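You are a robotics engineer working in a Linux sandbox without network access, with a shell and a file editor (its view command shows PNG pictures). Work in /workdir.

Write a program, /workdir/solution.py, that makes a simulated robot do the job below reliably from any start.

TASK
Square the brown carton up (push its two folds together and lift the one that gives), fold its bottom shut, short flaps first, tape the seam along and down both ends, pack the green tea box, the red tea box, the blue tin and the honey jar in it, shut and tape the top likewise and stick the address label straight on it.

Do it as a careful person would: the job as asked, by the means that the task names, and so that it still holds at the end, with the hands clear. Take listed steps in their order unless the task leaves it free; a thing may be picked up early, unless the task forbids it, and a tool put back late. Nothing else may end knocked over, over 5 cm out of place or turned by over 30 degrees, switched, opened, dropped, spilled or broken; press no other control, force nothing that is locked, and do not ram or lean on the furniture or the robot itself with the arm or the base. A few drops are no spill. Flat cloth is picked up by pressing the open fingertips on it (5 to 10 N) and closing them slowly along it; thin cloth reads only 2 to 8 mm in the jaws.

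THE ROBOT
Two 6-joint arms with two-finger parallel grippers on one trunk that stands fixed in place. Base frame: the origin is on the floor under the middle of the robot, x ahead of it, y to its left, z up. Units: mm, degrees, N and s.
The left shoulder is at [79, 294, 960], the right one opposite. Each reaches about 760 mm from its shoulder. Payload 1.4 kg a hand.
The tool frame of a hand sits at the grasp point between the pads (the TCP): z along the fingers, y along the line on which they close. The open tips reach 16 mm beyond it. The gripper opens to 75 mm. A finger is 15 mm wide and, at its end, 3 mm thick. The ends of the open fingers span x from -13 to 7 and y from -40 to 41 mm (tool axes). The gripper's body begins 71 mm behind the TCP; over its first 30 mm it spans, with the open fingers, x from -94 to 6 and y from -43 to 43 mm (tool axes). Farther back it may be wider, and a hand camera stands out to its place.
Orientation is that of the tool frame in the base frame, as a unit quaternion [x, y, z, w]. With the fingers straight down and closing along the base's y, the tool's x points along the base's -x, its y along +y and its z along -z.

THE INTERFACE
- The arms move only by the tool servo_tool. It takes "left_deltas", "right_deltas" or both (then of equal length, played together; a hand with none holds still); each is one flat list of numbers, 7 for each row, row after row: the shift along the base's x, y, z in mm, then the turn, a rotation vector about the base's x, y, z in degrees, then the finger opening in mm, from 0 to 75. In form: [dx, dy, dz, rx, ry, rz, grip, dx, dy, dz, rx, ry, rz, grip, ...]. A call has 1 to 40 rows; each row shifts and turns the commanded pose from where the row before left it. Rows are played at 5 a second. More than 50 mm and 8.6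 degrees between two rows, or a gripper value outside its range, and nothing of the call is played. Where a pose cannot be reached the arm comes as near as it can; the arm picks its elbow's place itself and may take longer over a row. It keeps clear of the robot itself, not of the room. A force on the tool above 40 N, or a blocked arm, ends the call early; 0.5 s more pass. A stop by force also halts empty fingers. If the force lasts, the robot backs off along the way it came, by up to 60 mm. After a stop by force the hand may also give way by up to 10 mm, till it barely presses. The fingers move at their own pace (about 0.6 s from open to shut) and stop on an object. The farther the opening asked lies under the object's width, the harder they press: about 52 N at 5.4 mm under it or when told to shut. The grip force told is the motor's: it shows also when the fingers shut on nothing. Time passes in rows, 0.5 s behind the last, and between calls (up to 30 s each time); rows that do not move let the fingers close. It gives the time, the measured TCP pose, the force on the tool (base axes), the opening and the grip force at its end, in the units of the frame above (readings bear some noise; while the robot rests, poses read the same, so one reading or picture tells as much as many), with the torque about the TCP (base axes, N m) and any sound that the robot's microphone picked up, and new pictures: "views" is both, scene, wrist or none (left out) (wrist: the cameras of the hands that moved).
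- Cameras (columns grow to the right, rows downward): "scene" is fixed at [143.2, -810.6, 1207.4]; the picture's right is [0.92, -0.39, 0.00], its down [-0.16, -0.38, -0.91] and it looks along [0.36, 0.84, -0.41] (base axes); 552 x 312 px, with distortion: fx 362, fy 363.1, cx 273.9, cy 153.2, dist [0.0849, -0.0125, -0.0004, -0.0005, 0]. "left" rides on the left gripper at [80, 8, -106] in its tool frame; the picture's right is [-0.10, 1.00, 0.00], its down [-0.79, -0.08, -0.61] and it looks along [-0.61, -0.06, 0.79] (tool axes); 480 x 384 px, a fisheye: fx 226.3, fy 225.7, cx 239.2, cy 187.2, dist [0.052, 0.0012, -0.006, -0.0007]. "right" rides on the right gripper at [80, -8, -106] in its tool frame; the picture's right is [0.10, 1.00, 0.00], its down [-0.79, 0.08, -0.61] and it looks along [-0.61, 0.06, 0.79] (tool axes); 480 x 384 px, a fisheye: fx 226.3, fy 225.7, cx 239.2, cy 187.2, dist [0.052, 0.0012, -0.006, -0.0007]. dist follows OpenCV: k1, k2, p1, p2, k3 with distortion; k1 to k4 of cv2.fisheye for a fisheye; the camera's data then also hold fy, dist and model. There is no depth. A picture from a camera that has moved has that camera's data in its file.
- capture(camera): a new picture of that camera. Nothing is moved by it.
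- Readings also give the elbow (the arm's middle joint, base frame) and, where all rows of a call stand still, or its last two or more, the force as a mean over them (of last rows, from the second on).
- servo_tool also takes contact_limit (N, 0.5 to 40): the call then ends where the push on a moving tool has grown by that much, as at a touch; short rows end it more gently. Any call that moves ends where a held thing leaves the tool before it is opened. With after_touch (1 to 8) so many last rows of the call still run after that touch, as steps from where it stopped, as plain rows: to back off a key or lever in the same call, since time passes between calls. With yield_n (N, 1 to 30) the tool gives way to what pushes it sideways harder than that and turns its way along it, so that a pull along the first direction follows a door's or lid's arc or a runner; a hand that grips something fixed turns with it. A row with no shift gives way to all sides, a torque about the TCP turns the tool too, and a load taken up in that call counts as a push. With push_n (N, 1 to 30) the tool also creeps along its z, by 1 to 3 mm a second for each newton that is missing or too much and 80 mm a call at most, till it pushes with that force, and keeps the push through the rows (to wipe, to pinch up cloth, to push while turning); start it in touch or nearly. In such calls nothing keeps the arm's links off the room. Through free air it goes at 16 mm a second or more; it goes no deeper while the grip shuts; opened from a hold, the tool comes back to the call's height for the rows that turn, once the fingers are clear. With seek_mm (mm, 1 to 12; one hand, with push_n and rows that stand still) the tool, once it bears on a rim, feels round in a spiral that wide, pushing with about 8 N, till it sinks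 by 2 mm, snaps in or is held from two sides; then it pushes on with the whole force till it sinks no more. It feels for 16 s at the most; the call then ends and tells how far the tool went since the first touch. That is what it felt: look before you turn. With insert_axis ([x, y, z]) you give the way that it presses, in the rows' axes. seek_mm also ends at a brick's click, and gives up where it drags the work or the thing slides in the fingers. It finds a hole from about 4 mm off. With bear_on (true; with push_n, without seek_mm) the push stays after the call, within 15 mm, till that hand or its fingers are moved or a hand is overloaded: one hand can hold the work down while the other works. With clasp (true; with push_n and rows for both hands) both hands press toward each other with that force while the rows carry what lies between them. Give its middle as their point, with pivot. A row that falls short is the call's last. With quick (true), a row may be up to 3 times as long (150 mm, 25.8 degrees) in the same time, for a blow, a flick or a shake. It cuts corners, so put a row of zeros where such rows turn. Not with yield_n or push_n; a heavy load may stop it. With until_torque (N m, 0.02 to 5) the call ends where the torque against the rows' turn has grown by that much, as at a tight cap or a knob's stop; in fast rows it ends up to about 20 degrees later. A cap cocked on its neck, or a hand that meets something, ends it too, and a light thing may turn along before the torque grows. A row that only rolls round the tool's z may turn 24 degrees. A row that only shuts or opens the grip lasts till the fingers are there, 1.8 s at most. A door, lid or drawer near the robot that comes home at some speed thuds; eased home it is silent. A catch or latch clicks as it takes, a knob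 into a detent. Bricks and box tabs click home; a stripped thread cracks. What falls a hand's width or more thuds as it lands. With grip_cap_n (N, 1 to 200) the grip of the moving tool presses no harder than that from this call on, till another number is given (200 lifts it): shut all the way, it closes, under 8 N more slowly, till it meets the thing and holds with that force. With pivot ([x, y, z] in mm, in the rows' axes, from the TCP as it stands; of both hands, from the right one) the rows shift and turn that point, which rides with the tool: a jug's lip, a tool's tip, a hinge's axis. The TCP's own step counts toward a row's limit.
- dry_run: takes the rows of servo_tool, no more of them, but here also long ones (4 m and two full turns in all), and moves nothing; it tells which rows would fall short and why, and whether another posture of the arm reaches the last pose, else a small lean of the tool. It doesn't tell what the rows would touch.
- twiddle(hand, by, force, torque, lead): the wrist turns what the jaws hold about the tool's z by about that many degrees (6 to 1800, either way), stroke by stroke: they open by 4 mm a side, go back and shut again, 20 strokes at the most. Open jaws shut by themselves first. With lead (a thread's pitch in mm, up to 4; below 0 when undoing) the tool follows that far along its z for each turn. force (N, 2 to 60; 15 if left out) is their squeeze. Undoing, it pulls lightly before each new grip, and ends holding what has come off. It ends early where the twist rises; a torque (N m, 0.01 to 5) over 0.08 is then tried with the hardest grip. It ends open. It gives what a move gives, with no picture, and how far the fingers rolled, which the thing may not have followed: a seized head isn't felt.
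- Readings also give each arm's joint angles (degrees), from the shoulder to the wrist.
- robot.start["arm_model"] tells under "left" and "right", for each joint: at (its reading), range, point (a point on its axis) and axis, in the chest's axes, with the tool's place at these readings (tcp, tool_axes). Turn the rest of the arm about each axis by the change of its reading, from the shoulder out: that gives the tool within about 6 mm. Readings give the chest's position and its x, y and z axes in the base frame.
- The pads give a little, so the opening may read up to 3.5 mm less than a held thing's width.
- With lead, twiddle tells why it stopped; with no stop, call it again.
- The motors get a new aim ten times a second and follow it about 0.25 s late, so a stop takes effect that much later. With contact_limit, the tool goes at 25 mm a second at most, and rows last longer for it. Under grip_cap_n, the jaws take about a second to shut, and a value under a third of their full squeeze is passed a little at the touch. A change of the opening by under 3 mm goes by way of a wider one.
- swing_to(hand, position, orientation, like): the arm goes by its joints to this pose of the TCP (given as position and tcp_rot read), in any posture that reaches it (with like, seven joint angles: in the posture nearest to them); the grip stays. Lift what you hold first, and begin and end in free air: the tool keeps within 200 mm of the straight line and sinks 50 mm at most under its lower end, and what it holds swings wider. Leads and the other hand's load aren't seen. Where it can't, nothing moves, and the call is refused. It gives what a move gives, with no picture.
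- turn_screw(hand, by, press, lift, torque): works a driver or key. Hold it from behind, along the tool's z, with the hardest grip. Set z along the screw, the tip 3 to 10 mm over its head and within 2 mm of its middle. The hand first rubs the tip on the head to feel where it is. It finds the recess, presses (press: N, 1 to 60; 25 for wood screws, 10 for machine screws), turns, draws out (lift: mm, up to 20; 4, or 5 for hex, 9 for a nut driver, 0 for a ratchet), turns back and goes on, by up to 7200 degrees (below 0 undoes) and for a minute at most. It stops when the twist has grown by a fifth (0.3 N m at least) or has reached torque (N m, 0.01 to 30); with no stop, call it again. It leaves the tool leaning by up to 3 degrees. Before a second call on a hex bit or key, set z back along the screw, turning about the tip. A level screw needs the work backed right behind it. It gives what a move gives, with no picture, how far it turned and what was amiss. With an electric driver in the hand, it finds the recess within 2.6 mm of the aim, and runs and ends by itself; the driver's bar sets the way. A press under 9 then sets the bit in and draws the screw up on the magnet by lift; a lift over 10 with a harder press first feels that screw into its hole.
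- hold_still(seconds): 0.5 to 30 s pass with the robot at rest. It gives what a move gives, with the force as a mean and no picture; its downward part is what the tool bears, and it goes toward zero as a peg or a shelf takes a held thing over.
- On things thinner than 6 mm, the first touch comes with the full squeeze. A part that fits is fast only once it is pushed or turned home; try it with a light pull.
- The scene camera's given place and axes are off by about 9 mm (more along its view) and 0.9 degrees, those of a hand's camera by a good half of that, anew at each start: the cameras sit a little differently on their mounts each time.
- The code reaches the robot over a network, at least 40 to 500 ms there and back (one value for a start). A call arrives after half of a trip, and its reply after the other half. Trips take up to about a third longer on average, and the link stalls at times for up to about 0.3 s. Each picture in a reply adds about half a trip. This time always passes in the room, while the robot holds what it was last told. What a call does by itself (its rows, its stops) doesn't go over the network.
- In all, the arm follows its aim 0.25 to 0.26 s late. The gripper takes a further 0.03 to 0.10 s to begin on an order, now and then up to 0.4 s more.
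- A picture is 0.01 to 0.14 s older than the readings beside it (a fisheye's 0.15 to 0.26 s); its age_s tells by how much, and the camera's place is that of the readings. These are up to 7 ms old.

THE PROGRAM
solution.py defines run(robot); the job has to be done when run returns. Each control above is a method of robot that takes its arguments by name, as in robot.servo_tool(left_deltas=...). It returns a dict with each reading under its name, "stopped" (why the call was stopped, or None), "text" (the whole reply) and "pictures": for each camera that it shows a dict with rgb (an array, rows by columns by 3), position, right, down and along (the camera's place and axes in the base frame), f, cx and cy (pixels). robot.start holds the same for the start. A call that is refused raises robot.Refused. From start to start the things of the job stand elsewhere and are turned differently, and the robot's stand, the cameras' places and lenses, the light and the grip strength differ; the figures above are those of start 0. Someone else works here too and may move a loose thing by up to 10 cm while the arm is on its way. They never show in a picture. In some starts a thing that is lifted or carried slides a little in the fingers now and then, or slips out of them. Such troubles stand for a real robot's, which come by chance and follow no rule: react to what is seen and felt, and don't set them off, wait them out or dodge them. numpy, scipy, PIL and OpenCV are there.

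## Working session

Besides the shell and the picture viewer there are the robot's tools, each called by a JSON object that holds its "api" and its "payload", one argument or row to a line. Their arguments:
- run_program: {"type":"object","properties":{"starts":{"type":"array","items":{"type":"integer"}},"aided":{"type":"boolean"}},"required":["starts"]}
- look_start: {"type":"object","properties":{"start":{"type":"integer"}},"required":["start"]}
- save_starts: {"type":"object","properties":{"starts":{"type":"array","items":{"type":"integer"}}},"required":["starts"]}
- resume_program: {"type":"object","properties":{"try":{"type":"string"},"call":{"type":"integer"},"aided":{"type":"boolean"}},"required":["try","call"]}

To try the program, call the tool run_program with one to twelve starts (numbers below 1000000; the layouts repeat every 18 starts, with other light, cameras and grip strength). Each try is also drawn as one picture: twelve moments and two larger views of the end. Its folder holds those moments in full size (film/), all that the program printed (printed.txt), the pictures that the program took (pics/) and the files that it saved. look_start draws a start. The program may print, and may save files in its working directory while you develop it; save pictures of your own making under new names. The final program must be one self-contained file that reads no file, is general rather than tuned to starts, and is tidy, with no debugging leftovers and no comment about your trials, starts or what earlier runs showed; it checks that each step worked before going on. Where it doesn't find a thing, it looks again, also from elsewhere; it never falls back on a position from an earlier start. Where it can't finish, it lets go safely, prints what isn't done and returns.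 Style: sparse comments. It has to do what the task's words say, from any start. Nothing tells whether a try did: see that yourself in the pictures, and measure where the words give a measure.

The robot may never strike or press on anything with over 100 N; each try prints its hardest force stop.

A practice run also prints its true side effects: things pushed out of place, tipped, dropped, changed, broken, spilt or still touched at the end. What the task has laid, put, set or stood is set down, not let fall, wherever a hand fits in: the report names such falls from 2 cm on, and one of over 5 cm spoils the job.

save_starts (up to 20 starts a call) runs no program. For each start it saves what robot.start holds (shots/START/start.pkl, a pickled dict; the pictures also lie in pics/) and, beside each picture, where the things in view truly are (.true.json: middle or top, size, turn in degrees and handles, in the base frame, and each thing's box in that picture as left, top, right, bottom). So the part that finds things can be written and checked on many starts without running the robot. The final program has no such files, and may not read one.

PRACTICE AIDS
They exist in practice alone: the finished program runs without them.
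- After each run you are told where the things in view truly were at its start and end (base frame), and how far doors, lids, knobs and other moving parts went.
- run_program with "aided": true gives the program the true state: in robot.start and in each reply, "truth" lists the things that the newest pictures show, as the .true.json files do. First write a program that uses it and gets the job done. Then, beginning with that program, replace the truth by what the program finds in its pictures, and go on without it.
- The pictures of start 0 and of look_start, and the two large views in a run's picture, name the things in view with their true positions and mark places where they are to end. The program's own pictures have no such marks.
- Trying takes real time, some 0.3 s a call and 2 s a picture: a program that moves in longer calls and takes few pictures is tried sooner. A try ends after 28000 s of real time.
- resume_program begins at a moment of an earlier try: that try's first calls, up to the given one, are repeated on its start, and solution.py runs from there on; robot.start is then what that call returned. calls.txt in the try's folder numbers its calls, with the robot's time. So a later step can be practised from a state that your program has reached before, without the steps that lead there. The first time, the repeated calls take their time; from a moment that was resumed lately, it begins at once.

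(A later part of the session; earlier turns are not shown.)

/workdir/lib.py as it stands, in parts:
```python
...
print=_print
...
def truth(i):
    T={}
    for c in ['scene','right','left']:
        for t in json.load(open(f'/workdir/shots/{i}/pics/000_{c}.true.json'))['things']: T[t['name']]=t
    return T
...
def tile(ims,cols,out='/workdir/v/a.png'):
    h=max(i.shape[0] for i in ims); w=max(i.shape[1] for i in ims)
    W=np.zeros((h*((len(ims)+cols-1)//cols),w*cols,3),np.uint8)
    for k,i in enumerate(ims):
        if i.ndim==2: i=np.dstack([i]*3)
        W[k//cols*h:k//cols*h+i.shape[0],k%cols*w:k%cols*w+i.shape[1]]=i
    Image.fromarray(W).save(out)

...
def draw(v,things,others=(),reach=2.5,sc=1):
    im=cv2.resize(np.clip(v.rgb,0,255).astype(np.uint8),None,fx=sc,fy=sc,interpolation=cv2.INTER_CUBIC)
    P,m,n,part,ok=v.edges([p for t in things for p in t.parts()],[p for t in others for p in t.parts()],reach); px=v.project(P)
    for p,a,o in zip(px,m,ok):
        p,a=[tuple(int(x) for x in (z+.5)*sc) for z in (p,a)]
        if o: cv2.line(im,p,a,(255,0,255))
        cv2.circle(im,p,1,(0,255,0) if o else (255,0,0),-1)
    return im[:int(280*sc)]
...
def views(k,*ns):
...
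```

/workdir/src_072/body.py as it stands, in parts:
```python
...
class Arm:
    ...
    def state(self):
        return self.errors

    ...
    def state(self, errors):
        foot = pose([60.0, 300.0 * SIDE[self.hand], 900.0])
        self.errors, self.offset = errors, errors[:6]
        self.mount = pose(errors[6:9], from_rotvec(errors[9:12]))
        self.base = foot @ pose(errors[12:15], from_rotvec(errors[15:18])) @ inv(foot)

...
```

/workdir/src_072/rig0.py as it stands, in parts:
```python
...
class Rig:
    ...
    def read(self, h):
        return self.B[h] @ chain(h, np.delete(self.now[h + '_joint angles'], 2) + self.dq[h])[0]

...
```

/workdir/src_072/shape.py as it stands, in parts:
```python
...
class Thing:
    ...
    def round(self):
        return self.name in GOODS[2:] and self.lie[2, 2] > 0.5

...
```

```bash
cd /workdir && sed -n 1,80p lib.py | grep -n "def " ; grep -n "def tile" -A14 lib.py; grep -n "def views" -A10 lib.py; grep -n "def draw" -A22 lib.py; cat src/dev.py
```

```text
6:def start(i): return pickle.load(open(f'/workdir/shots/{i}/start.pkl','rb'))
7:def truth(i):
12:def rundir(k):
16:def log(k):
22:def ortho(v,z,x0,x1,y0,y1,res=2):
27:def tile(ims,cols,out='/workdir/v/a.png'):
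35:def flat_truth(T):
42:def plan(v,F,x0,x1,y0,y1,res=.5,grid=20):
55:def true_things(T):
63:def survey(st,cal=False):
71:def draw(v,things,others=(),reach=2.5,sc=1):
27:def tile(ims,cols,out='/workdir/v/a.png'):
28-    h=max(i.shape[0] for i in ims); w=max(i.shape[1] for i in ims)
29-    W=np.zeros((h*((len(ims)+cols-1)//cols),w*cols,3),np.uint8)
30-    for k,i in enumerate(ims):
31-        if i.ndim==2: i=np.dstack([i]*3)
32-        W[k//cols*h:k//cols*h+i.shape[0],k%cols*w:k%cols*w+i.shape[1]]=i
33-    Image.fromarray(W).save(out)
34-
35-def flat_truth(T):
36-    T={k.replace('brown carton ',''):v for k,v in T.items()}
37-    M={'brown carton':(0,0),'left wall':(-35,0),'back wall':(149.9,0),'right wall':(185.2,0),'left bottom flap':(-35,-84.9),'left top flap':(-35,84.9),'right bottom flap':(185.2,-84.9),'right top flap':(185.2,84.9),'front bottom flap':(0,-88.8),'front top flap':(0,88.8),'back bottom flap':(149.9,-88.8),'back top flap':(149.9,88.8)}
38-    a=np.array([complex(*M[k]) for k in M if k in T]); b=np.array([complex(*T[k]['centre'][:2]) for k in M if k in T])
39-    r=np.vdot(a-a.mean(),b-b.mean()); r/=abs(r); o=b.mean()-r*a.mean()
40-    return pose([o.real,o.imag,740],turn(Z,np.degrees(np.angle(r))))
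41-
111:def views(k,*ns):
112-    out=[]; arms={}
113-    for p in sorted(glob.glob(rundir(k)+'/view*')):
114-        if not ns or int(p[-8:-5]) in ns:
115-            d=pickle.load(open(p,'rb')); v=View.__new__(View); v.__dict__.update(d); v.n=int(p[-8:-5])
116-            v.arm=arms.setdefault(d['arm']['hand'],Arm(d['arm']['hand'])); v.arm.__dict__.update(d['arm'])
117-            v.raw=cv2.GaussianBlur(v.raw.astype(np.float32),(0,0),.6); v.clear=v.clear.astype(np.float32); v.things={}
118-            for n,t in d['things'].items():
119-                v.things[n]=Carton(0,0,0) if n=='carton' else Gun(0,0,0) if n=='tape gun' else Thing(n,[]); v.things[n].__dict__.update(t)
120-            out.append(v)
121-    return out
71:def draw(v,things,others=(),reach=2.5,sc=1):
72-    im=cv2.resize(np.clip(v.rgb,0,255).astype(np.uint8),None,fx=sc,fy=sc,interpolation=cv2.INTER_CUBIC)
73-    P,m,n,part,ok=v.edges([p for t in things for p in t.parts()],[p for t in others for p in t.parts()],reach); px=v.project(P)
74-    for p,a,o in zip(px,m,ok):
75-        p,a=[tuple(int(x) for x in (z+.5)*sc) for z in (p,a)]
76-        if o: cv2.line(im,p,a,(255,0,255))
77-        cv2.circle(im,p,1,(0,255,0) if o else (255,0,0),-1)
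78-    return im[:int(280*sc)]
79-EDGES=[300,215,157,314,168,244,195,253,365,151,153,360,190,304,294,252,297,245]
80-class Fake:
81-    class Refused(Exception): pass
82-    fake=True
83-    def __init__(s,st):
84-        s.start=dict(start(st),text='',stopped=None); s.T={h:chain(h,np.delete(s.start[h+'_joint angles'],2))[0] for h in HANDS}; s.t=0
85-    def servo_tool(s,**k):
86-        r=dict(s.start)
87-        for h in HANDS:
88-            for row in np.reshape(k.get(h+'_deltas',[]),(-1,7)):
89-                assert np.linalg.norm(row[:3])<50 and np.linalg.norm(row[3:6])<8.6,row
90-                s.T[h]=pose(s.T[h][:3,3]+row[:3],from_rotvec(row[3:6])@s.T[h][:3,:3])
91-            r[h+'_joint angles']=list(np.insert(joints(h,s.T[h])[0],2,0))
92-        s.t+=.7+k.get('seconds',0)+max(len(k.get(h+'_deltas',[])) for h in HANDS)/35
93-        r['time_s']=s.t; r['pictures']={}


import pickle, time, glob, os, sys
np.set_printoptions(precision=1, suppress=True, linewidth=200, legacy='1.25')
_print = print
def print(*a):
    with open('out.txt', 'a') as f: _print(' '.join(' '.join(str(x) for x in a).replace('. ', ' ').replace('.]', ']').split()).replace('[ ', '['), file=f)
def short_name(t): return t['name'].replace('brown carton ', '').replace('red tape', 'tape').replace('carton leaflet', 'leaflet').replace('address ', '')
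def true_carton(T):
    """Frame with z toward the bottom flaps, y toward the back wall; skew; flap angles (bottom first)."""
    a = [T[k]['now'] if k != 'back wall' else 180 - T[k]['now'] for k in ('left wall', 'right wall', 'back wall') if k in T]
    a = a[0] if a else 90.0
    e = np.array([cd(a), 0, sd(a)]); n = np.array([sd(a), 0, -cd(a)]); o = -75 * e
    side = {'front': (o, -Z, 50.75), 'back': (o + 150 * e, Z, 50.75), 'left': (-110 * X, -n, 47.25), 'right': (110 * X, n, 47.25)}
    A, B, D, E = [], [], [], []
    for k, (c, out, hv) in side.items():
        name = 'brown carton' if k == 'front' else k + ' wall'
        if name in T: A.append(c + 1.75 * out); B.append(T[name]['centre'])
        if k != 'front' and name in T: D.append(-Y); E.append(T[name]['axis'])
        for end, s in (('top', 1), ('bottom', -1)):
            t = T.get('%s %s flap' % (k, end))
            if t: A.append(c + s * hv * Y + 1.75 * out); B.append(t['pivot']); D.append(np.cross(s * Y, -out)); E.append(t['axis'])
    if len(A) < 2: return None, a
    A, B = np.array(A), np.array(B, float)
    R = Rot.align_vectors(np.vstack([B - B.mean(0), 60 * np.array(E)]), np.vstack([A - A.mean(0), 60 * np.array(D)]))[0].as_matrix()
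    return pose(B.mean(0) - R @ A.mean(0), R @ np.column_stack([X, Z, -Y])), a

class Dev:
    SKIP = ('robot', 'now', 'q', 'live', 'dice', 'load')
    def __init__(self, robot, res=None):
        self.truth, self.n, self.live, self.gauge = {}, 0, False, np.eye(4)
        super().__init__(robot)
        if res:
            for d in glob.glob('/workdir/runs/%03d_start*' % res):
                for p in glob.glob(d + '/state*.pkl'):
                    e = pickle.load(open(p, 'rb'))
                    if all(np.allclose(e['key'][k], robot.start[k], atol=.25) for k in e['key']): break
                else: continue
                break
            else: raise Exception('no state')
            self.restore(e)
        self.live = True
        self.note(self.now)
    def restore(self, e):
        self.__dict__.update({k: v for k, v in e['self'].items() if k not in ('arm', 'things')})
        for h in HANDS: self.arm[h].__dict__.update(e['self']['arm'][h])
        self.things = {}
        for k, d in e['self']['things'].items():
            self.things[k] = Carton(0, 0, 0) if k == 'carton' else Gun(0, 0, 0) if k == 'tape gun' else Thing(k, []); self.things[k].__dict__.update(d)
    def mark(self, tag):
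        d = {k: v for k, v in self.__dict__.items() if k not in self.SKIP}
        d.update(arm={h: self.arm[h].__dict__ for h in HANDS}, things={k: t.__dict__ for k, t in self.things.items()}, tag=tag)
        pickle.dump(dict(self=d, now={k: v for k, v in self.now.items() if k != 'pictures'}, key={k: self.now[k] for k in ('left_joint angles', 'right_joint angles')}), open('state%03d_%s.pkl' % (self.n, tag), 'wb'))
        self.show('== %s %s' % (tag, self.carton.state[4:9].round()), [])
    def take(self, r):
        super().take(r)
        if self.live:
            self.n += 1
            odd = [l[:170] for l in r['text'].split('\n') if l and not l.startswith(('left_', 'right_', 'time_s', 'chest')) and 'joints allow' not in l and 'stops so far' not in l and not l.startswith('heard: rip')]
            if odd: print('   #%d' % self.n, odd)
            self.note(r)
    def note(self, r):
        for t in r.get('truth', []):
            k = short_name(t); old = self.truth.get(k)
            if k in (*GOODS, 'tape gun', 'label', 'label feeder'):
                h = min(HANDS, key=lambda h: np.linalg.norm(self.tool(h)[:3, 3] - t['centre'])); t = dict(t, inhand=at(inv(self.tool(h)), t['centre']), held=self.arm[h].weight > 0)
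                if old and np.linalg.norm(np.subtract(old['centre'], t['centre'])) > 8 and min(np.linalg.norm(x.get('inhand', 0)) for x in (t, old)) > (190 if 'brown' in k else 75): print('   #%d MOVED' % self.n, k, np.subtract(t['centre'], old['centre']).round())
                if old and t['held'] and old.get('held') and np.linalg.norm(old['inhand']) < 70 and k in GOODS and np.linalg.norm(t['inhand'] - old['inhand']) > 4.5: print('   #%d SLID' % self.n, k, old['inhand'].round(), t['inhand'].round())
            self.truth[k] = dict(t, n=self.n)
        e = {k: v for k, v in r.items() if k != 'pictures'}
        with open('log.pkl', 'ab') as f: pickle.dump(dict(e, n=self.n, aim=self.aim, sent=self.sent, tool={h: self.tool(h) for h in HANDS}), f)
    def view(self, h):
        v = super().view(h)
        pickle.dump(dict(v.__dict__, raw=np.asarray(self.now['pictures'][h]['rgb'], np.uint8), clear=v.clear.astype(np.uint8), arm=v.arm.__dict__, truth=self.truth, gauge=self.gauge, things={k: t.__dict__ for k, t in self.things.items()}), open('view%03d%s.pkl' % (self.n, h[0]), 'wb'))
        return v
    def survey(self):
        super().survey()
        if self.truth: 
            D = self.carton.T @ inv(true_carton(self.truth)[0]); self.gauge = pose([0, 0, 0], turn(Z, heading(D[:3, 0])))
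            self.gauge[:2, 3] = (self.carton.state[:3] - at(self.gauge, true_carton(self.truth)[0][:3, 3]))[:2]
            print('edge', self.edge, 'err', *['%.0f' % self.err(k) for k in list(WHERE)[2:]])
    def err(self, k): return np.hypot(*(at(self.gauge, self.truth[k]['centre']) - self.things[k].state[:3])[:2]) if k in self.truth else -1
    def true(self):
        K, a = true_carton({k: t for k, t in self.truth.items() if t.get('n') == self.n})
        if K is not None:
            K = self.gauge @ K
            if K[:3, 2] @ self.carton.T[:3, 2] < -.5: K = K @ spun(X, 180)
        return K
    def stance(self, h, marks, grip, *a, **kw):
        S = super().stance(h, marks, grip, *a, **kw); rivals = kw.get('rivals'); boxes = self.boxes(*kw.get('without', ['carton']))
        if S.cost > getattr(self, 'why', 1.5):
            arm = self.arm[h]; s = ''
            for k, (t, (T, F, touched)) in enumerate(zip(np.linspace(-.5, .5, len(marks)), marks)):
                q, m = arm.solve(T @ pose(R=from_rotvec(t * S.spin)) @ S.G); a = q + arm.give(q, F, inv(S.G)[:3, 3]); riv = rivals and rivals[min(k, len(rivals) - 1)]
                mm = np.minimum(np.minimum(a - LOW, HIGH - a) + 2, np.minimum(q - LOW, HIGH - q))
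                P = arm.balls(q, grip); gt = (gaps(P, touched) - arm.radii) / arm.room; gt[TIPS] = 9; gb = (gaps(P, boxes) - arm.radii) / arm.room
                v = {'J%d' % (mm.argmin() + 1): min(m, mm.min()) / 9, 'carton%d' % gt.argmin(): gt.min(), 'room%d' % gb.argmin(): gb.min(), 'rival': arm.clearance(q, grip, [], other=riv), 'aimed': arm.clearance(a, grip, [], other=riv) + 1, 'lee': arm.leeway(a, grip)}
                s += ''.join(' %d:%s=%.1f' % (k, n, x) for n, x in v.items() if x < .5)
            S.why = " ".join(sorted({w.split(":")[1].split("=")[0][:4]: w for w in sorted(s.split(), key=lambda w: -float(w.split("=")[1]))}.values()))
        return S
    def show(self, tag='', hands=HANDS, tips=None, K=None):
        s = '#%d t%.0f %s' % (self.n, self.now['time_s'], tag); C = self.true()
        for h in hands:
            s += ' %s%s' % (h[0], at(inv(K if K is not None else C if C is not None else self.carton.T) @ self.tool(h), (tips or {}).get(h, TIP)).round())
        T = {k: t for k, t in self.truth.items() if t.get('n') == self.n}
        if C is not None: D = inv(self.carton.T) @ C; s += ' dC%s%s' % (D[:3, 3].round(), rotvec(D[:3, :3]).round())
        s += ' ' + ' '.join('%s%.0f' % (''.join(w[0] for w in k.split()[:2]), t['now']) for k, t in sorted(T.items()) if 'now' in t and abs(t['now']) > 1.5 and k not in ('back wall', 'right wall' if 'left wall' in T else '') and not ('bottom' in k and self.carton.state[9] > 45))
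        a, _, b = s.partition(' dC'); b = b.replace('-0 ', '0 ').replace('-0]', '0]'); print(a + (' dC' + b) * (b != getattr(self, 'said', 0))); self.said = b

def guarded(f):
    def run(robot):
        try: f(robot)
        except Exception as e:
            import traceback
            print('EXC', repr(e)[:200], *['%s:%d' % (t.name, t.lineno) for t in traceback.extract_tb(e.__traceback__)][1:])
    return run

import inspect
_approach = Stance.approach
def approach(S, *a):
    if hasattr(S, 'why'): print('why', inspect.stack()[1].function, S.hand[0], '%.1f' % S.cost, S.why)
    _approach(S, *a)
Stance.approach = approach
```

```bash
cd /workdir && cat > t.py <<'E'
from lib import *
k=(73,92)
vs=views(k,489,491,493,496,498,500,505,507,509)
for v in vs: print(v.n, v.things['honey jar'].state.round(), v.things['honey jar'].fallen, v.truth['honey jar']['centre'], v.things['carton'].state[:4].round())
tile([draw(v,[v.things['honey jar']]) for v in vs],3)
E
python3 t.py
```

```text
489 [507. -56. 740.   0.] False [474.0, -93.0, 760.0] [ 407. -180.  797.  -55.]
491 [507. -56. 740.   0.] True [474.0, -93.0, 760.0] [ 407. -180.  797.  -55.]
493 [507. -56. 740.   0.] True [474.0, -93.0, 760.0] [ 407. -180.  797.  -55.]
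496 [476. -95. 740.  45.] True [474.0, -93.0, 760.0] [ 407. -180.  797.  -55.]
498 [476. -95. 740.  45.] True [474.0, -93.0, 760.0] [ 407. -180.  797.  -55.]
500 [476. -95. 740.  45.] True [474.0, -93.0, 760.0] [ 407. -180.  797.  -55.]
505 [474. -93. 740.  45.] False [474.0, -93.0, 760.0] [ 407. -180.  797.  -55.]
507 [474. -93. 740.  45.] False [474.0, -93.0, 760.0] [ 407. -180.  797.  -55.]
509 [474. -93. 740.  45.] False [474.0, -93.0, 760.0] [ 407. -180.  797.  -55.]
```

View /workdir/v/a.png

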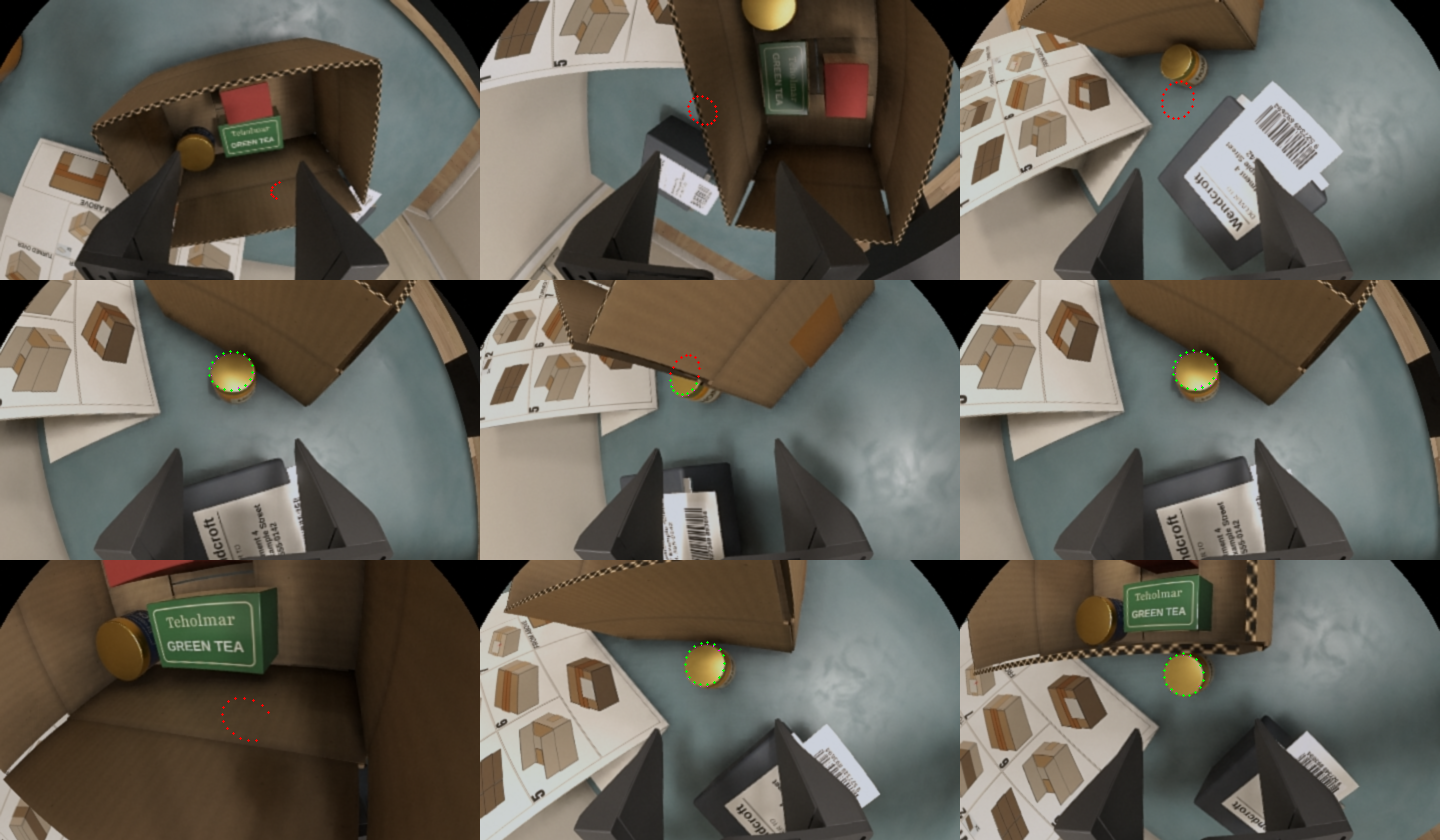

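```bash
cd /workdir && cat fin; ./fin /tmp/final.py; wc /tmp/final.py; python3 - <<'E'
import ast,re,collections
s=open('/tmp/final.py').read()
t=ast.parse(s)
names=collections.Counter(re.findall(r'[A-Za-z_][A-Za-z_0-9]*',s))
for n in ast.walk(t):
    if isinstance(n,(ast.FunctionDef,ast.ClassDef)) and names[n.name]==1 and not n.name.startswith('__'): print('unused def',n.name)
    if isinstance(n,ast.Name) and isinstance(n.ctx,ast.Store) and names[n.id]==1: print('unused',n.id,n.lineno)
    if isinstance(n,ast.Attribute) and isinstance(n.ctx,ast.Store) and names[n.attr]==1: print('unused attr',n.attr)
    if isinstance(n,ast.alias) and names[(n.asname or n.name)]==1: print('unused import',n.name)
for f in ast.walk(t):
    if isinstance(f,ast.FunctionDef):
        st={n.id for n in ast.walk(f) if isinstance(n,ast.Name) and isinstance(n.ctx,ast.Store)}|{a.arg for a in f.args.args}
        ld={n.id for n in ast.walk(f) if isinstance(n,ast.Name) and isinstance(n.ctx,ast.Load)}
        u=st-ld-{'_','self'}
        if u: print(f.name,u)
L=s.split('\n')
print(collections.Counter(min(len(l)//10*10,170) for l in L if len(l)>=120))
print([l for l in L if 'sys' in l or 'show' in l or 'print' in l])
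E
cat src/carton.py
```

```text
#!/bin/bash
cd /workdir; cat src/{kin,body,shape,cam,rig,find,carton,tape,pack,job,main}.py | grep -vE "^ *self\.(show|trouble)\(" > ${1:-solution.py}; python3 -c "import ast,sys; ast.parse(open('${1:-solution.py}').read())"; wc -l ${1:-solution.py}
2228 /tmp/final.py
  2228  14660 113895 /tmp/final.py
Counter({120: 60, 130: 26, 140: 6, 150: 1})
['    """A picture from a hand\'s fisheye; clear marks where it shows something other than the robot."""', '        """For rim points of the parts, the edge that the picture shows within reach pixels."""', '        shown = sample(self.clear, self.project(rims[0])) > 0.9 if len(rims[0]) else []', '        P, out, along, part, colour, alike = [a[shown] for a in rims]', '    """Resets the flaps whose fluted edges show elsewhere than thought, and tells whether there were any."""', '    """A measure of how well a thing near the centre covers the places that show the colours, and no others."""', '    """For each attitude, the spot above the table where the cores (points by colour) best show their colours, and how well."""', '        shown = sample(image, view.project(P.reshape(count[0], -1, 3))).reshape(len(P), -1).T', '        like, seen = like + shown[:-1], seen + shown[-1]', '    """How well one of the goods shows by its outline on the bare table, and how it lies; one view only trims the guess."""', '        """Lifts one of the goods, unless a last look shows that it has been moved."""', '        """Whether the label is felt in the fingers or at least no longer shows on the feeder."""', "            print(f'Stopped: {trouble}. Not done:', ', '.join(name for name, _ in steps[k:]))", "    print('The carton is packed, taped and labelled.')"]


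def tips(attitudes, point=TIP):
    return pose(R=np.array(attitudes)) @ pose(-np.asarray(point, float))


def best(plans, enough=-np.inf):
    """What goes with the least cost, or with the first that is low enough."""
    least = np.inf, None
    for plan in plans:
        least = min(least, plan, key=lambda p: p[0])
        if least[0] < enough:
            break
    return least[1]


def lifted(T, height):
    return pose(height * Z) @ T


PINS = tips([turn(Y, -lean) @ turn(X, tilt) @ axes(-Z, -X) for tilt in (27, 31, 35) for lean in range(10, 35, 6)])
HOOKS = tips([axes([-sd(28), lean, -cd(28)], -Y) for lean in (0, -0.15, 0.15, -0.3, 0.3)], TIP - 39 * Y)
FORKS = {h: tips([turn(X, roll) @ axes(s * X, Y) @ turn(Y, lean) for roll in range(0, 360, 15) for lean in range(-50, 41, 5)])
         for h, s in SIDE.items()}
PINCHES = {s: pose(R=np.array([turn(Y, s * lean) @ axes(-Z, c * X) for lean in range(0, 115, 5) for c in (1, -1)])) for s in (1, -1)}
BITES = np.array([pose(x * X, turn(Y, lean) @ axes(-Z, c * X)) @ pose(-6 * Z)
                  for x in range(-80, 81, 20) for lean in range(-100, 101, 5) for c in (1, -1)])
STRIP = np.array([-20.0, -125.0, 4.0])
PINNING = np.array([0.0, 2.0, -7.5])
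SKEWS = (2.1, 12, 25, 40, 55, 72, 90)
FOOT = grid((-75, 75), (-42, 42), [0])
BENCH = np.array([412.0, -170.0, -54.0])


def ground(carton):
    """Frame on the table under the middle of the lying carton's front wall."""
    return pose([*at(carton.T, carton.wall(FRONT)[:3, 3])[:2], TABLE], turn(Z, carton.state[3]))


def on_fold(skew):
    """Where the hooked fingertip is as the right fold rises, and its force, in the ground frame."""
    risen = min(1.0, skew / 30.0)
    out, up = np.array([cd(skew), 0, sd(skew)]), np.array([-sd(skew), 0, cd(skew)])
    return pose([110, -102, 5 * risen - 2] + (150 - 10 * risen) * out - 4 * risen * up), 2.5 * risen * up - 5 * (1 - risen) * X


def on_flap(carton, k, angle, off=0.0, aside=0.0):
    """A frame with the carton's axes on the outside of a short flap, and the way into the flap."""
    H = carton.T @ carton.hinge(k, angle)
    return pose(at(H, [0, 4.5 + off, 59]) + aside * carton.T[:3, 1], carton.T[:3, :3]), -H[:3, 1]


class Folder(Finder):
    """Squares, moves and folds the carton."""

    bound, jammed = (), False

    def inspect(self, *guesses, flaps=3.0):
        spread = [12.0, 12.0, 2.0, 5.0, 4.0] + [flaps] * 4 + [2.0] * 4
        self.review([*(guesses or [self.carton]), *self.bound], HANDS, spread, 0.55, 380.0)
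        self.bound = ()
        return self.carton

    def spot(self, wish, shapes, foot, probes=(), sway=(120.0, 120.0, 25.0)):
        """An x, y and heading near those wished that leaves the shapes clear, the foot on the table and the
        probes of (hand, tool poses to choose from, opening, force) within reach; all are given for x, y and heading 0."""
        P = np.vstack([at(T, prism.rim[::2]) for shape in shapes for T, prism in shape.parts()])
        boxes, best = self.boxes(shapes[0].name, 'table'), wish
        for scale in (1.2, 0.3, 0.08):
            tried = best + grid(*[np.linspace(-scale, scale, n) for n in (9, 9, 7)]) * sway
            M = pose(tried * [1, 1, 0], turn(Z, tried[:, 2]))
            put = lambda points: points @ np.swapaxes(M[:, :3, :3], 1, 2) + M[:, None, :3, 3]
            cost = (((tried - wish) / sway) ** 2).sum(1) + squeeze((put(foot)[..., 0].min(1) - self.edge - 8.0) / 12.0)
            cost += sum(squeeze(gaps(put(P), [b]).min(1) / 15.0) for b in boxes)
            for h, T, grip, force in probes:
                arm = self.arm[h]
                q, margin = arm.solve(M[:, None] @ T)
                aimed = q + arm.give(q, M[:, None, :3, :3] @ force, TIP)
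                room = np.minimum(arm.clearance(q, grip, boxes), arm.leeway(aimed, grip))
                cost += (strain(margin) + squeeze(room)).min(1)
            best = tried[cost.argmin()]
        return best

    def clasp(self, stages, frame, force, choices, grips, liking):
        """Plans pressing the carton between both hands through the stages; gives the cost and the deed."""
        stances = {}
        for h in HANDS:
            marks = [(frame(h, c, 0.0), SIDE[h] * force * c.T[:3, 0], c.boxes() + [TOP]) for c in stages]
            for k in (0, -1):
                marks[k] = frame(h, stages[k], 18.0), 0 * Z, marks[k][2]
            stances[h] = self.stance(h, marks, grips[h], choices[h], lambda R: liking(h, R), swing=not grips[h],
                                     without=('carton', 'table'))

        def aims(h, k, off=0.0, push=0.0):
            return stances[h](frame(h, stages[k], off), SIDE[h] * push * stages[k].T[:3, 0], k / last)

        def deed():
            for h in HANDS:
                stances[h].approach(aims(h, 0, 22.0), aims(h, 0, 13.0))
            self.move(4.0, **{h: [aims(h, 0, 9.0), aims(h, 0), aims(h, 0, push=force)] for h in HANDS})
            self.bound = [stages[-1]]
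            self.move(10.0, **{h: [aims(h, k, push=force) for k in range(1, len(stages))] for h in HANDS})
            self.move(6.0, **{h: [aims(h, last, off) for off in (0.0, 9.0, 22.0)] for h in HANDS})
            self.things['carton'], self.bound = stages[-1], [stages[0]]
            self.inspect()

        last = len(stages) - 1
        return sum(s.cost for s in stances.values()) + self.brushing(stages[2:-2]), deed

    def stages(self, place, lift):
        stages = [self.carton.placed(*p) for p in np.linspace(self.carton.place, place, 5)[[0, *range(5), 4]]]
        for stage in stages[1:-1]:
            stage.state[2] += lift
        return stages

    def slides(self, place):
        """Ways of sliding the flat carton by its two folds."""
        for v in (-100, -50, 0, 50):
            def frame(h, carton, off, v=v):
                risen = carton.state[2] - self.carton.placed(*place).state[2]
                return ground(carton) @ pose([75 - SIDE[h] * (189 + min(off, 9.0)), v, 2 * max(off, 9.0) - 18 + risen])
            yield self.clasp(self.stages(place, 6.0), frame, 3.0, dict.fromkeys(HANDS, POINTING), dict.fromkeys(HANDS, 0),
                             lambda h, R: 3 * (1 + R[:, 2, 2]) + 0.5 * np.abs(R[:, 0, 0]) + abs(v) / 500)

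    def carries(self, place, lift):
        """Ways of carrying the carton by its end walls; one hand's spread fingers roll it."""
        for driver in HANDS:
            def frame(h, carton, off, driver=driver):
                T = carton.T @ pose([-SIDE[h] * (116.5 + off), 0, 12 if carton.closed else -12])
                return T if h == driver else pose(T[:3, 3], turn(Z, carton.state[3]))
            yield self.clasp(self.stages(place, lift), frame, 4.5, {h: FORKS[h] if h == driver else POINTING for h in HANDS},
                             {h: 70 * (h == driver) for h in HANDS}, lambda h, R: 1 - SIDE[h] * R[:, 0, 2])

    def lead(self, stages, dwell=0, **flaps):
        """Plans leading the carton through the stages by a flap in each named hand; gives the cost and the deed."""
        def frame(h, carton, off=0.0):
            return carton.T @ carton.hinge(flaps[h]) @ pose(65 * Z, turn(X, min(0.0, 75.0 - carton.roll))) @ pose(off * Z)

        stances, rivals, ends = {}, [self.shape('right', PARK)], (stages[0], stages[-1])
        for h, k in flaps.items():
            marks = [(frame(h, c, 32.0 * (c in ends)), 0 * Z, c.boxes()) for c in stages]
            choices = BITES[np.abs(BITES[:, 0, 3]) < (WIDTH, LENGTH)[k % 2] / 2 - 20]
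            stances[h] = self.stance(h, marks, 32, choices, lambda R: 0.4 * (1 + R[:, 2, 2]), rivals=rivals)
            rivals = stances[h].shapes(marks)

        def deed():
            self.park(*set(HANDS) - set(flaps))
            for h, stance in stances.items():
                stance.approach(stance(frame(h, stages[0], 36.0)))
            self.move(8.0, **{h: stance(frame(h, stages[0])) for h, stance in stances.items()})
            self.move(4.0, 0.0, 3, **{h: stance(blend(*[frame(h, c) for c in stages[:2]], 0.4)) for h, stance in stances.items()})
            self.bound = [stages[-1]]
            for legs, rest in ((stages[1:2], 0), (stages[2:5], dwell), (stages[5:], 0)):
                if not all(map(self.pinches, flaps)):
                    raise Failed('a flap is not in the hand')
                self.move(9.0, rest=rest, **{h: [stance(frame(h, c)) for c in legs] for h, stance in stances.items()})
            self.show('lead %.1f' % self.now['left_opening'], [])
            self.move(grip=26.0, rest=2, **{h: self.aim[h] for h in flaps})
            self.move(10.0, **{h: stance(frame(h, stages[-1], 40.0)) for h, stance in stances.items()})
            self.things['carton'], self.bound = stages[-1], [stages[0]]
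            self.reinspect()

        return sum(s.cost for s in stances.values()) + self.brushing(stages[2:-2]), deed

    def brushing(self, stages):
        """The cost of a thing's coming near others on its way."""
        P = np.vstack([at(T, prism.rim) for stage in stages for T, prism in stage.parts()])
        return squeeze(gaps(P, self.boxes(stages[0].name, 'table')).min() / 10.0)

    def make_room(self):
        """Slides the flat carton to where it can be opened."""
        flat = self.carton.placed(0, 0, 0, 90.0)
        F = ground(flat)
        probes = [('left', F @ pose(STRIP) @ PINS[:6], 0, PINNING), ('right', F @ pose(24 * X) @ on_fold(0)[0] @ HOOKS[:3], 75, 0 * Z)]
        goal = self.spot(self.carton.place[:3], [flat, flat.sheared(60), flat.sheared(133)], at(F, [STRIP]), probes)
        for _ in range(3):
            if np.abs((goal - self.carton.place[:3]) * [1.3, 0.8, 2.5]).max() > 10.0:
                best(self.slides([*goal, 90.0]))()

    def pin(self, stance, strip):
        """Sets the left fingertip on the strip by which the lower layer's flap outreaches the upper one's."""
        self.show('att %s' % (100 * stance.G[:3, 2]).round(), [])
        def aims(y, z, force=0.0):
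            return stance(strip @ pose([0, y, z], turn(X, 0.7 * min(y, 0.0))), force * strip[:3, :3] @ PINNING)

        def press(y, z, stretch):
            tried, q = np.array([aims(y, z, force) for force in np.linspace(1.0, 0.2, 41)]), self.q['left']
            self.move(6.0, left=tried[np.argmin(np.maximum(stretch, stance.arm.stretch(q, tried + self.bias['left'] - q)))])

        felt = lambda: -stance.lag(strip) @ strip[:3, 1:3]
        top = 0.0 if self.carton.state[SKEW] > 25.0 else BOARD + (STRIP[0] + LENGTH / 2) * sd(self.carton.state[SKEW])
        stance.approach(aims(-10, top + 25), aims(-10, top + 12))
        self.move(6.0, left=[aims(10, top + 12), aims(10, top), aims(10, top, 0.5)])
        press(10, felt()[1], 0.64)
        edge, level, height = 0.0, felt()[1] - min(top, 6.8), 2.0
        self.move(8.0, left=[self.q['left'], aims(10, top + 12)])
        for _ in range(4):
            self.move(8.0, left=[self.q['left'], aims(edge - 10, level + height + 8)])
            self.settle(left=aims(edge - 9, level + height))
            self.move(3.0, left=[aims(edge + 2, level + height), aims(edge + 5, level - 3)])
            press(edge, level, 0.66)
            y, z = felt() - [0, level]
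            self.show('pin %.1f %.1f %.1f' % (level, y, z), [])
            if -1.7 < z < 3.2:
                break
            edge, height = (y + 2, height + 1.5) if z < 0.0 else (y - 2, height - 2.0)
        press(edge, level, 0.73)
        return lambda: self.move(8.0, left=[aims(0, level), aims(-9, level + 6), aims(-10, level + 25)])

    def erect(self):
        """Holds the lower layer at its left, pushes the right fold toward it, lifts that and leans the walls over."""
        carton = self.carton
        F, first = ground(carton), carton.state[SKEW] * (carton.state[SKEW] > 8.0)
        R, strip = F[:3, :3], F @ pose(STRIP)
        marks = [(F @ pose(out * X) @ on_fold(a)[0], -2 * R[:, 0], []) for a, out in ((0, 14), (30, 8), (60, 8), (90, 0), (130, 0))]
        hook = self.stance('right', marks, 75, HOOKS, lambda R: np.abs(R[:, 1, 2]), without=('carton', 'table'))
        pin = self.stance('left', [(strip @ pose(-12 * Y, turn(X, -8)), 0 * Z, [TOP]), (strip, R @ PINNING, [TOP])], 0, PINS,
                          lambda R: R[:, 0, 2] ** 2 - 2 * R[:, 1, 2], hook.shapes(marks)[-1:], without=('carton', 'table'))
        self.park('right')
        unpin = self.pin(pin, strip)
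        outside, pinned = F @ pose(11 * X) @ on_fold(first)[0], pin.lag(strip)

        def fold(skew):
            return F @ pose((pinned - pin.lag(strip)) @ R[:, 0] * X) @ on_fold(skew)[0]

        arc = lambda skew, share=1.0: hook(fold(skew), share * R @ on_fold(skew)[1])
        hook.approach(hook(outside, back=35.0), hook(outside, back=8.0))
        self.move(5.0, right=[hook(outside), arc(first)])
        reached = first
        for skew in [a for a in (0, 15, 30, 50, 70, 95, 115, 122, 127, 131) if a >= first]:
            self.move(8.0, right=[arc(a) for a in np.linspace(reached, skew, 2 + int(skew - reached) // 5)[1:]])
            reached, self.things['carton'] = skew, carton.sheared(max(skew, 2.1))
            self.show('arc %d %s %s' % (skew, hook.lag(fold(skew)) @ R, pin.lag(strip) @ R), [])
            if np.linalg.norm(hook.lag(fold(skew))) > (40.0 if 0 < skew < 120 else 16.0):
                break
        if reached > 120:
            self.wait(16.0)
            self.show('held', ['right'], K=F)
            self.move(6.0, right=[arc(a, max(0, a - 100) / 30) for a in range(120, 74, -9)])
        unpin()
        self.withdraw('right')
        self.things['carton'] = carton.sheared(90.0)
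        self.inspect(*[carton.sheared(a) for a in sorted(SKEWS, key=lambda a: abs(a - 0.75 * reached))])

    def square(self):
        for _ in range(5):
            if self.carton.state[SKEW] < 8.0:
                self.make_room()
            self.erect()
            if self.carton.state[SKEW] > 78.0:
                return
        raise Failed('the carton does not stay square')

    def bench(self, carton, low=False):
        """Where the carton is to stand: in line with the left arm, but turned from the stand for low work near it."""
        wish = goal = BENCH
        for _ in range(2):
            goal = self.spot(wish, [carton.placed(0, 0, 0, carton.roll)], FOOT, sway=(60.0, 90.0, 8.0))
            wish = [*BENCH[:2], heading(goal[:2] - [60, 300]) - low * np.clip(0.3 * (BENCH[0] + 5.0 - goal[0]), 0.0, 16.0)]
        return goal

    def roll(self):
        """Rolls the carton a quarter turn away about its length, as far toward its bench as is easy."""
        before, roll = self.carton.place[:3], self.carton.roll - 90.0
        shapes = [self.carton.placed(0, 0, 0, a) for a in (roll, roll + 45.0)]
        bench, plans = self.bench(shapes[0], self.carton.closed) + [0.0, 0.0, 0.3 * roll], []
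        for share in (1.0, 0.5, 0.0):
            goal = [*self.spot(before + share * (bench - before), shapes[:1 + bool(roll)], FOOT), roll]
            ways = [self.lead(self.stages(goal, lift), left=BACK) for lift in (18.0, 40.0) if not roll]
            if self.carton.state[5:].max() > 80.0 and all(cost > 1.5 for cost, _ in ways + plans if not roll):
                ways += self.carries(goal, 18.0)
            plans += [(cost + 1.5 * (1 - share), deed) for cost, deed in ways]
        best(plans)()
        if self.carton.roll != roll:
            raise Failed('the carton did not roll over')

    def align(self, low):
        """Brings the standing carton to its bench, with both hands if it has also gone out of square."""
        for _ in range(3):
            goal = self.bench(self.carton, low)
            stages = self.stages([*goal, 0.0], 8.0)
            if abs(self.carton.state[SKEW] - 90.5) > 4.0 and not self.carton.closed:
                for stage, skew in zip(stages[3:], (92.0, 100.0, 92.0, 91.0)):
                    stage.state[SKEW] = skew
                best(self.lead(stages, left=BACK, right=k) for k in (RIGHT, FRONT))()
            elif np.abs((goal - self.carton.place[:3]) * [1, 1, 3]).max() > 16.0:
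                leads = (self.lead(stages, **{h: k}) for h in HANDS for k in (BACK, FRONT))
                gaping = self.carton.state[[5 + BACK, 5 + FRONT]].sum() < 86.0
                best(leads if gaping else self.carries([*goal, 0.0], 12.0), 1.5)()

    def splay(self):
        """Bends both long flaps outward, out of the way of the short ones."""
        stages = self.stages(self.carton.place, 0.0)
        for stage, angle in zip(stages[2:], (-8.0, -16.0, -22.0, -12.0, -7.0)):
            stage.state[[5 + BACK, 5 + FRONT]] = angle
        best((self.lead(stages, 18, left=a, right=b) for a, b in ((BACK, FRONT), (FRONT, BACK))), 1.5)()
        self.jammed = False

    def fold_pair(self, last, seconds, **flaps):
        """Folds two facing flaps in at once and holds them; they spring back half way."""
        carton, stances, rivals = self.carton, {}, None
        angle = lambda h, t: carton.state[5 + flaps[h]] * (1 - t) + last * t
        for h in HANDS[::-1]:
            marks = [(T, 3.7 * way, carton.folded({flaps[g]: angle(g, t) for g in HANDS}).boxes())
                     for t in np.linspace(0, 1, 5) for T, way in [on_flap(carton, flaps[h], angle(h, t))]]
            stances[h] = self.stance(h, marks, 0, liking=lambda R: 1 + SIDE[h] * R[:, 0, 0], rivals=rivals, swing=True)
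            rivals = stances[h].shapes(marks)

        def aims(h, t, force=0.0, off=0.0):
            T, way = on_flap(carton, flaps[h], angle(h, t), off)
            return stances[h](T, force * way, t)

        for h in HANDS:
            stances[h].approach(aims(h, 0, off=20.0), aims(h, 0, off=8.0))
        force = dict.fromkeys(HANDS, 2.2)
        for t in [*np.linspace(0.08, 1, 8), 1]:
            self.move(8.0, **{h: aims(h, t, force[h]) for h in HANDS})
            for h in HANDS:
                T, way = on_flap(carton, flaps[h], angle(h, t))
                force[h] = np.clip(force[h] + stances[h].lack(T, way), 0, 7)
                if np.linalg.norm(stances[h].lag(T)) > 30.0:
                    self.jammed = LEFT in flaps.values()
                    raise Failed('a flap does not fold')
        self.show('ends %s' % np.array(list(force.values())))
        self.wait(seconds)
        ends = {h: np.interp(48.0, [angle(h, 0), last], [0, 1]) for h in HANDS}
        self.move(10.0, **{h: [aims(h, 1 - t * (1 - end), force[h] * max(0, 1 - 1.25 * t)) for t in np.linspace(0, 1, 6)]
                           + [aims(h, end, off=20.0)] for h, end in ends.items()})
        self.things['carton'] = carton.folded(dict.fromkeys(flaps.values(), 50.0))

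    def brace(self):
        """Sets the left fingertip against the left wall; gives its aim for a force on the carton to be met."""
        T = self.carton.T @ pose([-116.5, 0, 10])
        stance = self.stance('left', [(T, 3 * T[:3, 0], self.carton.boxes())], 0, liking=lambda R: 2 - 2 * R[:, 0, 2])
        stance.approach(stance(T @ pose(-20 * X)), stance(T @ pose(-8 * X)))
        return lambda force: stance(T, 0.8 * max(0.0, -force @ T[:3, 0]) * T[:3, 0])

    def tuck(self, k, last, aside=0.0, swept=(), rival=None, brace=None):
        """Presses a short flap far in with the right hand and stays there; gives the deed of letting go."""
        carton, first = self.carton, min(self.carton.state[5 + k] - 7.0, 75.0)

        def press(angle, force, off=0.0):
            T, way = on_flap(carton, k, angle, off, aside)
            return T, force * (2.0 * way - Z) / (2.0 - way[2])

        def go(*steps):
            self.move(8.0, right=[aims(*step) for step in steps], **({'left': [brace(press(*step)[1]) for step in steps]} if brace else {}))

        def let_go():
            go(*[(a, force * max(0, a + 40 - last) / 50, 3.0) for a in np.linspace(last, 85, 6)], (75, 0, 25.0))

        marks = [(*press(a, 3.5), [*carton.folded({k: a}).boxes(), *swept]) for a in np.linspace(first, last, 5)]
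        marks[0] = (*press(first, 0.0, 15.0), marks[0][2])
        stance = self.stance('right', marks, 0, liking=lambda R: 1 + R[:, 2, 2], swing=True,
                             rivals=[self.shape('left')] * 4 + [rival or self.shape('left')])
        aims = lambda angle, *how: stance(*press(angle, *how), (angle - first) / (last - first))
        stance.approach(aims(first, 0, 15.0), aims(first, 0, 8.0))
        force = 2.5
        go((first, 0), (first + 15, 1.5))
        for angle in [*np.arange(90, last, 12), last, last]:
            go((angle, force))
            force = np.clip(force + stance.lack(*on_flap(carton, k, angle, 0.0, aside)), 0, 7)
        self.show('deep %.1f' % force, ['right'])
        self.things['carton'] = carton.folded({k: 88.0})
        return let_go

    def twisting(self, k, rival):
        """How to pinch a long flap at its left end, the frames there and the angles through which it can be turned."""
        carton, end = self.carton, 1 if k == FRONT else -1
        frame = lambda angle: carton.T @ carton.hinge(k, angle) @ pose([102 * end, 0, 65])
        rest, plans = [b for i, b in enumerate(carton.boxes()) if i != k], []
        for last in (78, 70, 63):
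            angles = np.linspace(carton.state[5 + k], last, 13)
            stance = self.stance('left', [(frame(a), -5 * Z, rest) for a in angles[::3]], 3, PINCHES[end], rivals=[rival])
            plans.append((stance.cost - last / 20, (stance, frame, angles)))
        return best(plans)

    def twist(self, k):
        """Creases a long flap, so that it stays half shut."""
        stance, frame, angles = self.twisting(k, self.shape('right'))
        carton, last, stance.grip = self.carton, angles[-1], 36.0
        stance.approach(stance(frame(angles[0]), back=45.0))
        self.move(10.0, left=stance(frame(angles[0])))
        held = self.jaws('left', 0.0) > 1.0
        if held:
            self.move(8.0, left=[stance(frame(a), -5 * Z) for a in angles])
            self.wait(8.0)
            self.show('twist %.1f %s' % (self.now['left_opening'], stance.lag(frame(last))), [])
            held = np.linalg.norm(stance.lag(frame(last))) < 25.0
            self.move(8.0, left=[stance(frame(last * (0.6 + 0.08 * force)), -force * Z) for force in (4.5, 3, 1.5, 0)])
            self.things['carton'] = carton.folded({k: 0.58 * last})
        self.jaws('left', 24.0)
        self.withdraw('left', back=45.0)
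        if not held:
            raise Failed('a long flap does not fold')

    def shut(self):
        flap = lambda k: self.carton.state[5 + k]
        if self.jammed or (min(flap(LEFT), flap(RIGHT)) < 30.0 and max(flap(FRONT), flap(BACK)) > 3.0):
            self.splay()
        self.align(self.carton.closed)
        if min(flap(LEFT), flap(RIGHT)) < 30.0:
            self.fold_pair(95.0, 0.5, left=LEFT, right=RIGHT)
        for _ in range(3):
            if flap(LEFT) < 84.0:
                let_go = self.tuck(LEFT, 150.0, brace=self.brace())
                self.wait(9.0)
                let_go()
                self.withdraw('left')
                self.inspect(flaps=8.0)
        self.show('tucked %s' % self.carton.state[4:9], [])
        if flap(FRONT) < 28.0:
            self.park('left')
            stance, frame, angles = self.twisting(FRONT, None)
            rival = tuple(map(np.concatenate, zip(*[self.shape('left', stance(frame(a))) for a in angles[::6]])))
            let_go = self.tuck(RIGHT, 104.0, 22.0, [self.carton.folded({FRONT: a}).boxes()[FRONT] for a in (25, 50, 78)], rival)
            self.twist(FRONT)
            let_go()
        self.park('right')
        self.twist(BACK)
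        self.inspect(flaps=8.0)
        if 25.0 < min(flap(FRONT), flap(BACK)) and flap(FRONT) + flap(BACK) < 77.0:
            self.fold_pair(86.0, 8.0, left=BACK, right=FRONT)
            self.inspect(flaps=8.0)
        if min(flap(FRONT), flap(BACK)) < 28.0 or min(flap(LEFT), flap(RIGHT)) < 72.0:
            raise Failed('the flaps do not stay folded')

    def reinspect(self):
        """Looks at the carton when its walls or flaps may have sprung back."""
        carton = self.carton
        guesses = [carton] + [carton.sheared(a) for a in (SKEWS if carton.roll else (68, 80, 91)) if carton.state[5:].max() < 45.0]
        return self.inspect(*guesses, carton.folded({k: min(48.0, carton.state[5 + k]) for k in (FRONT, BACK)}), flaps=8.0)
```

```bash
cd /workdir && ./fin
```

```text
2228 solution.py
```

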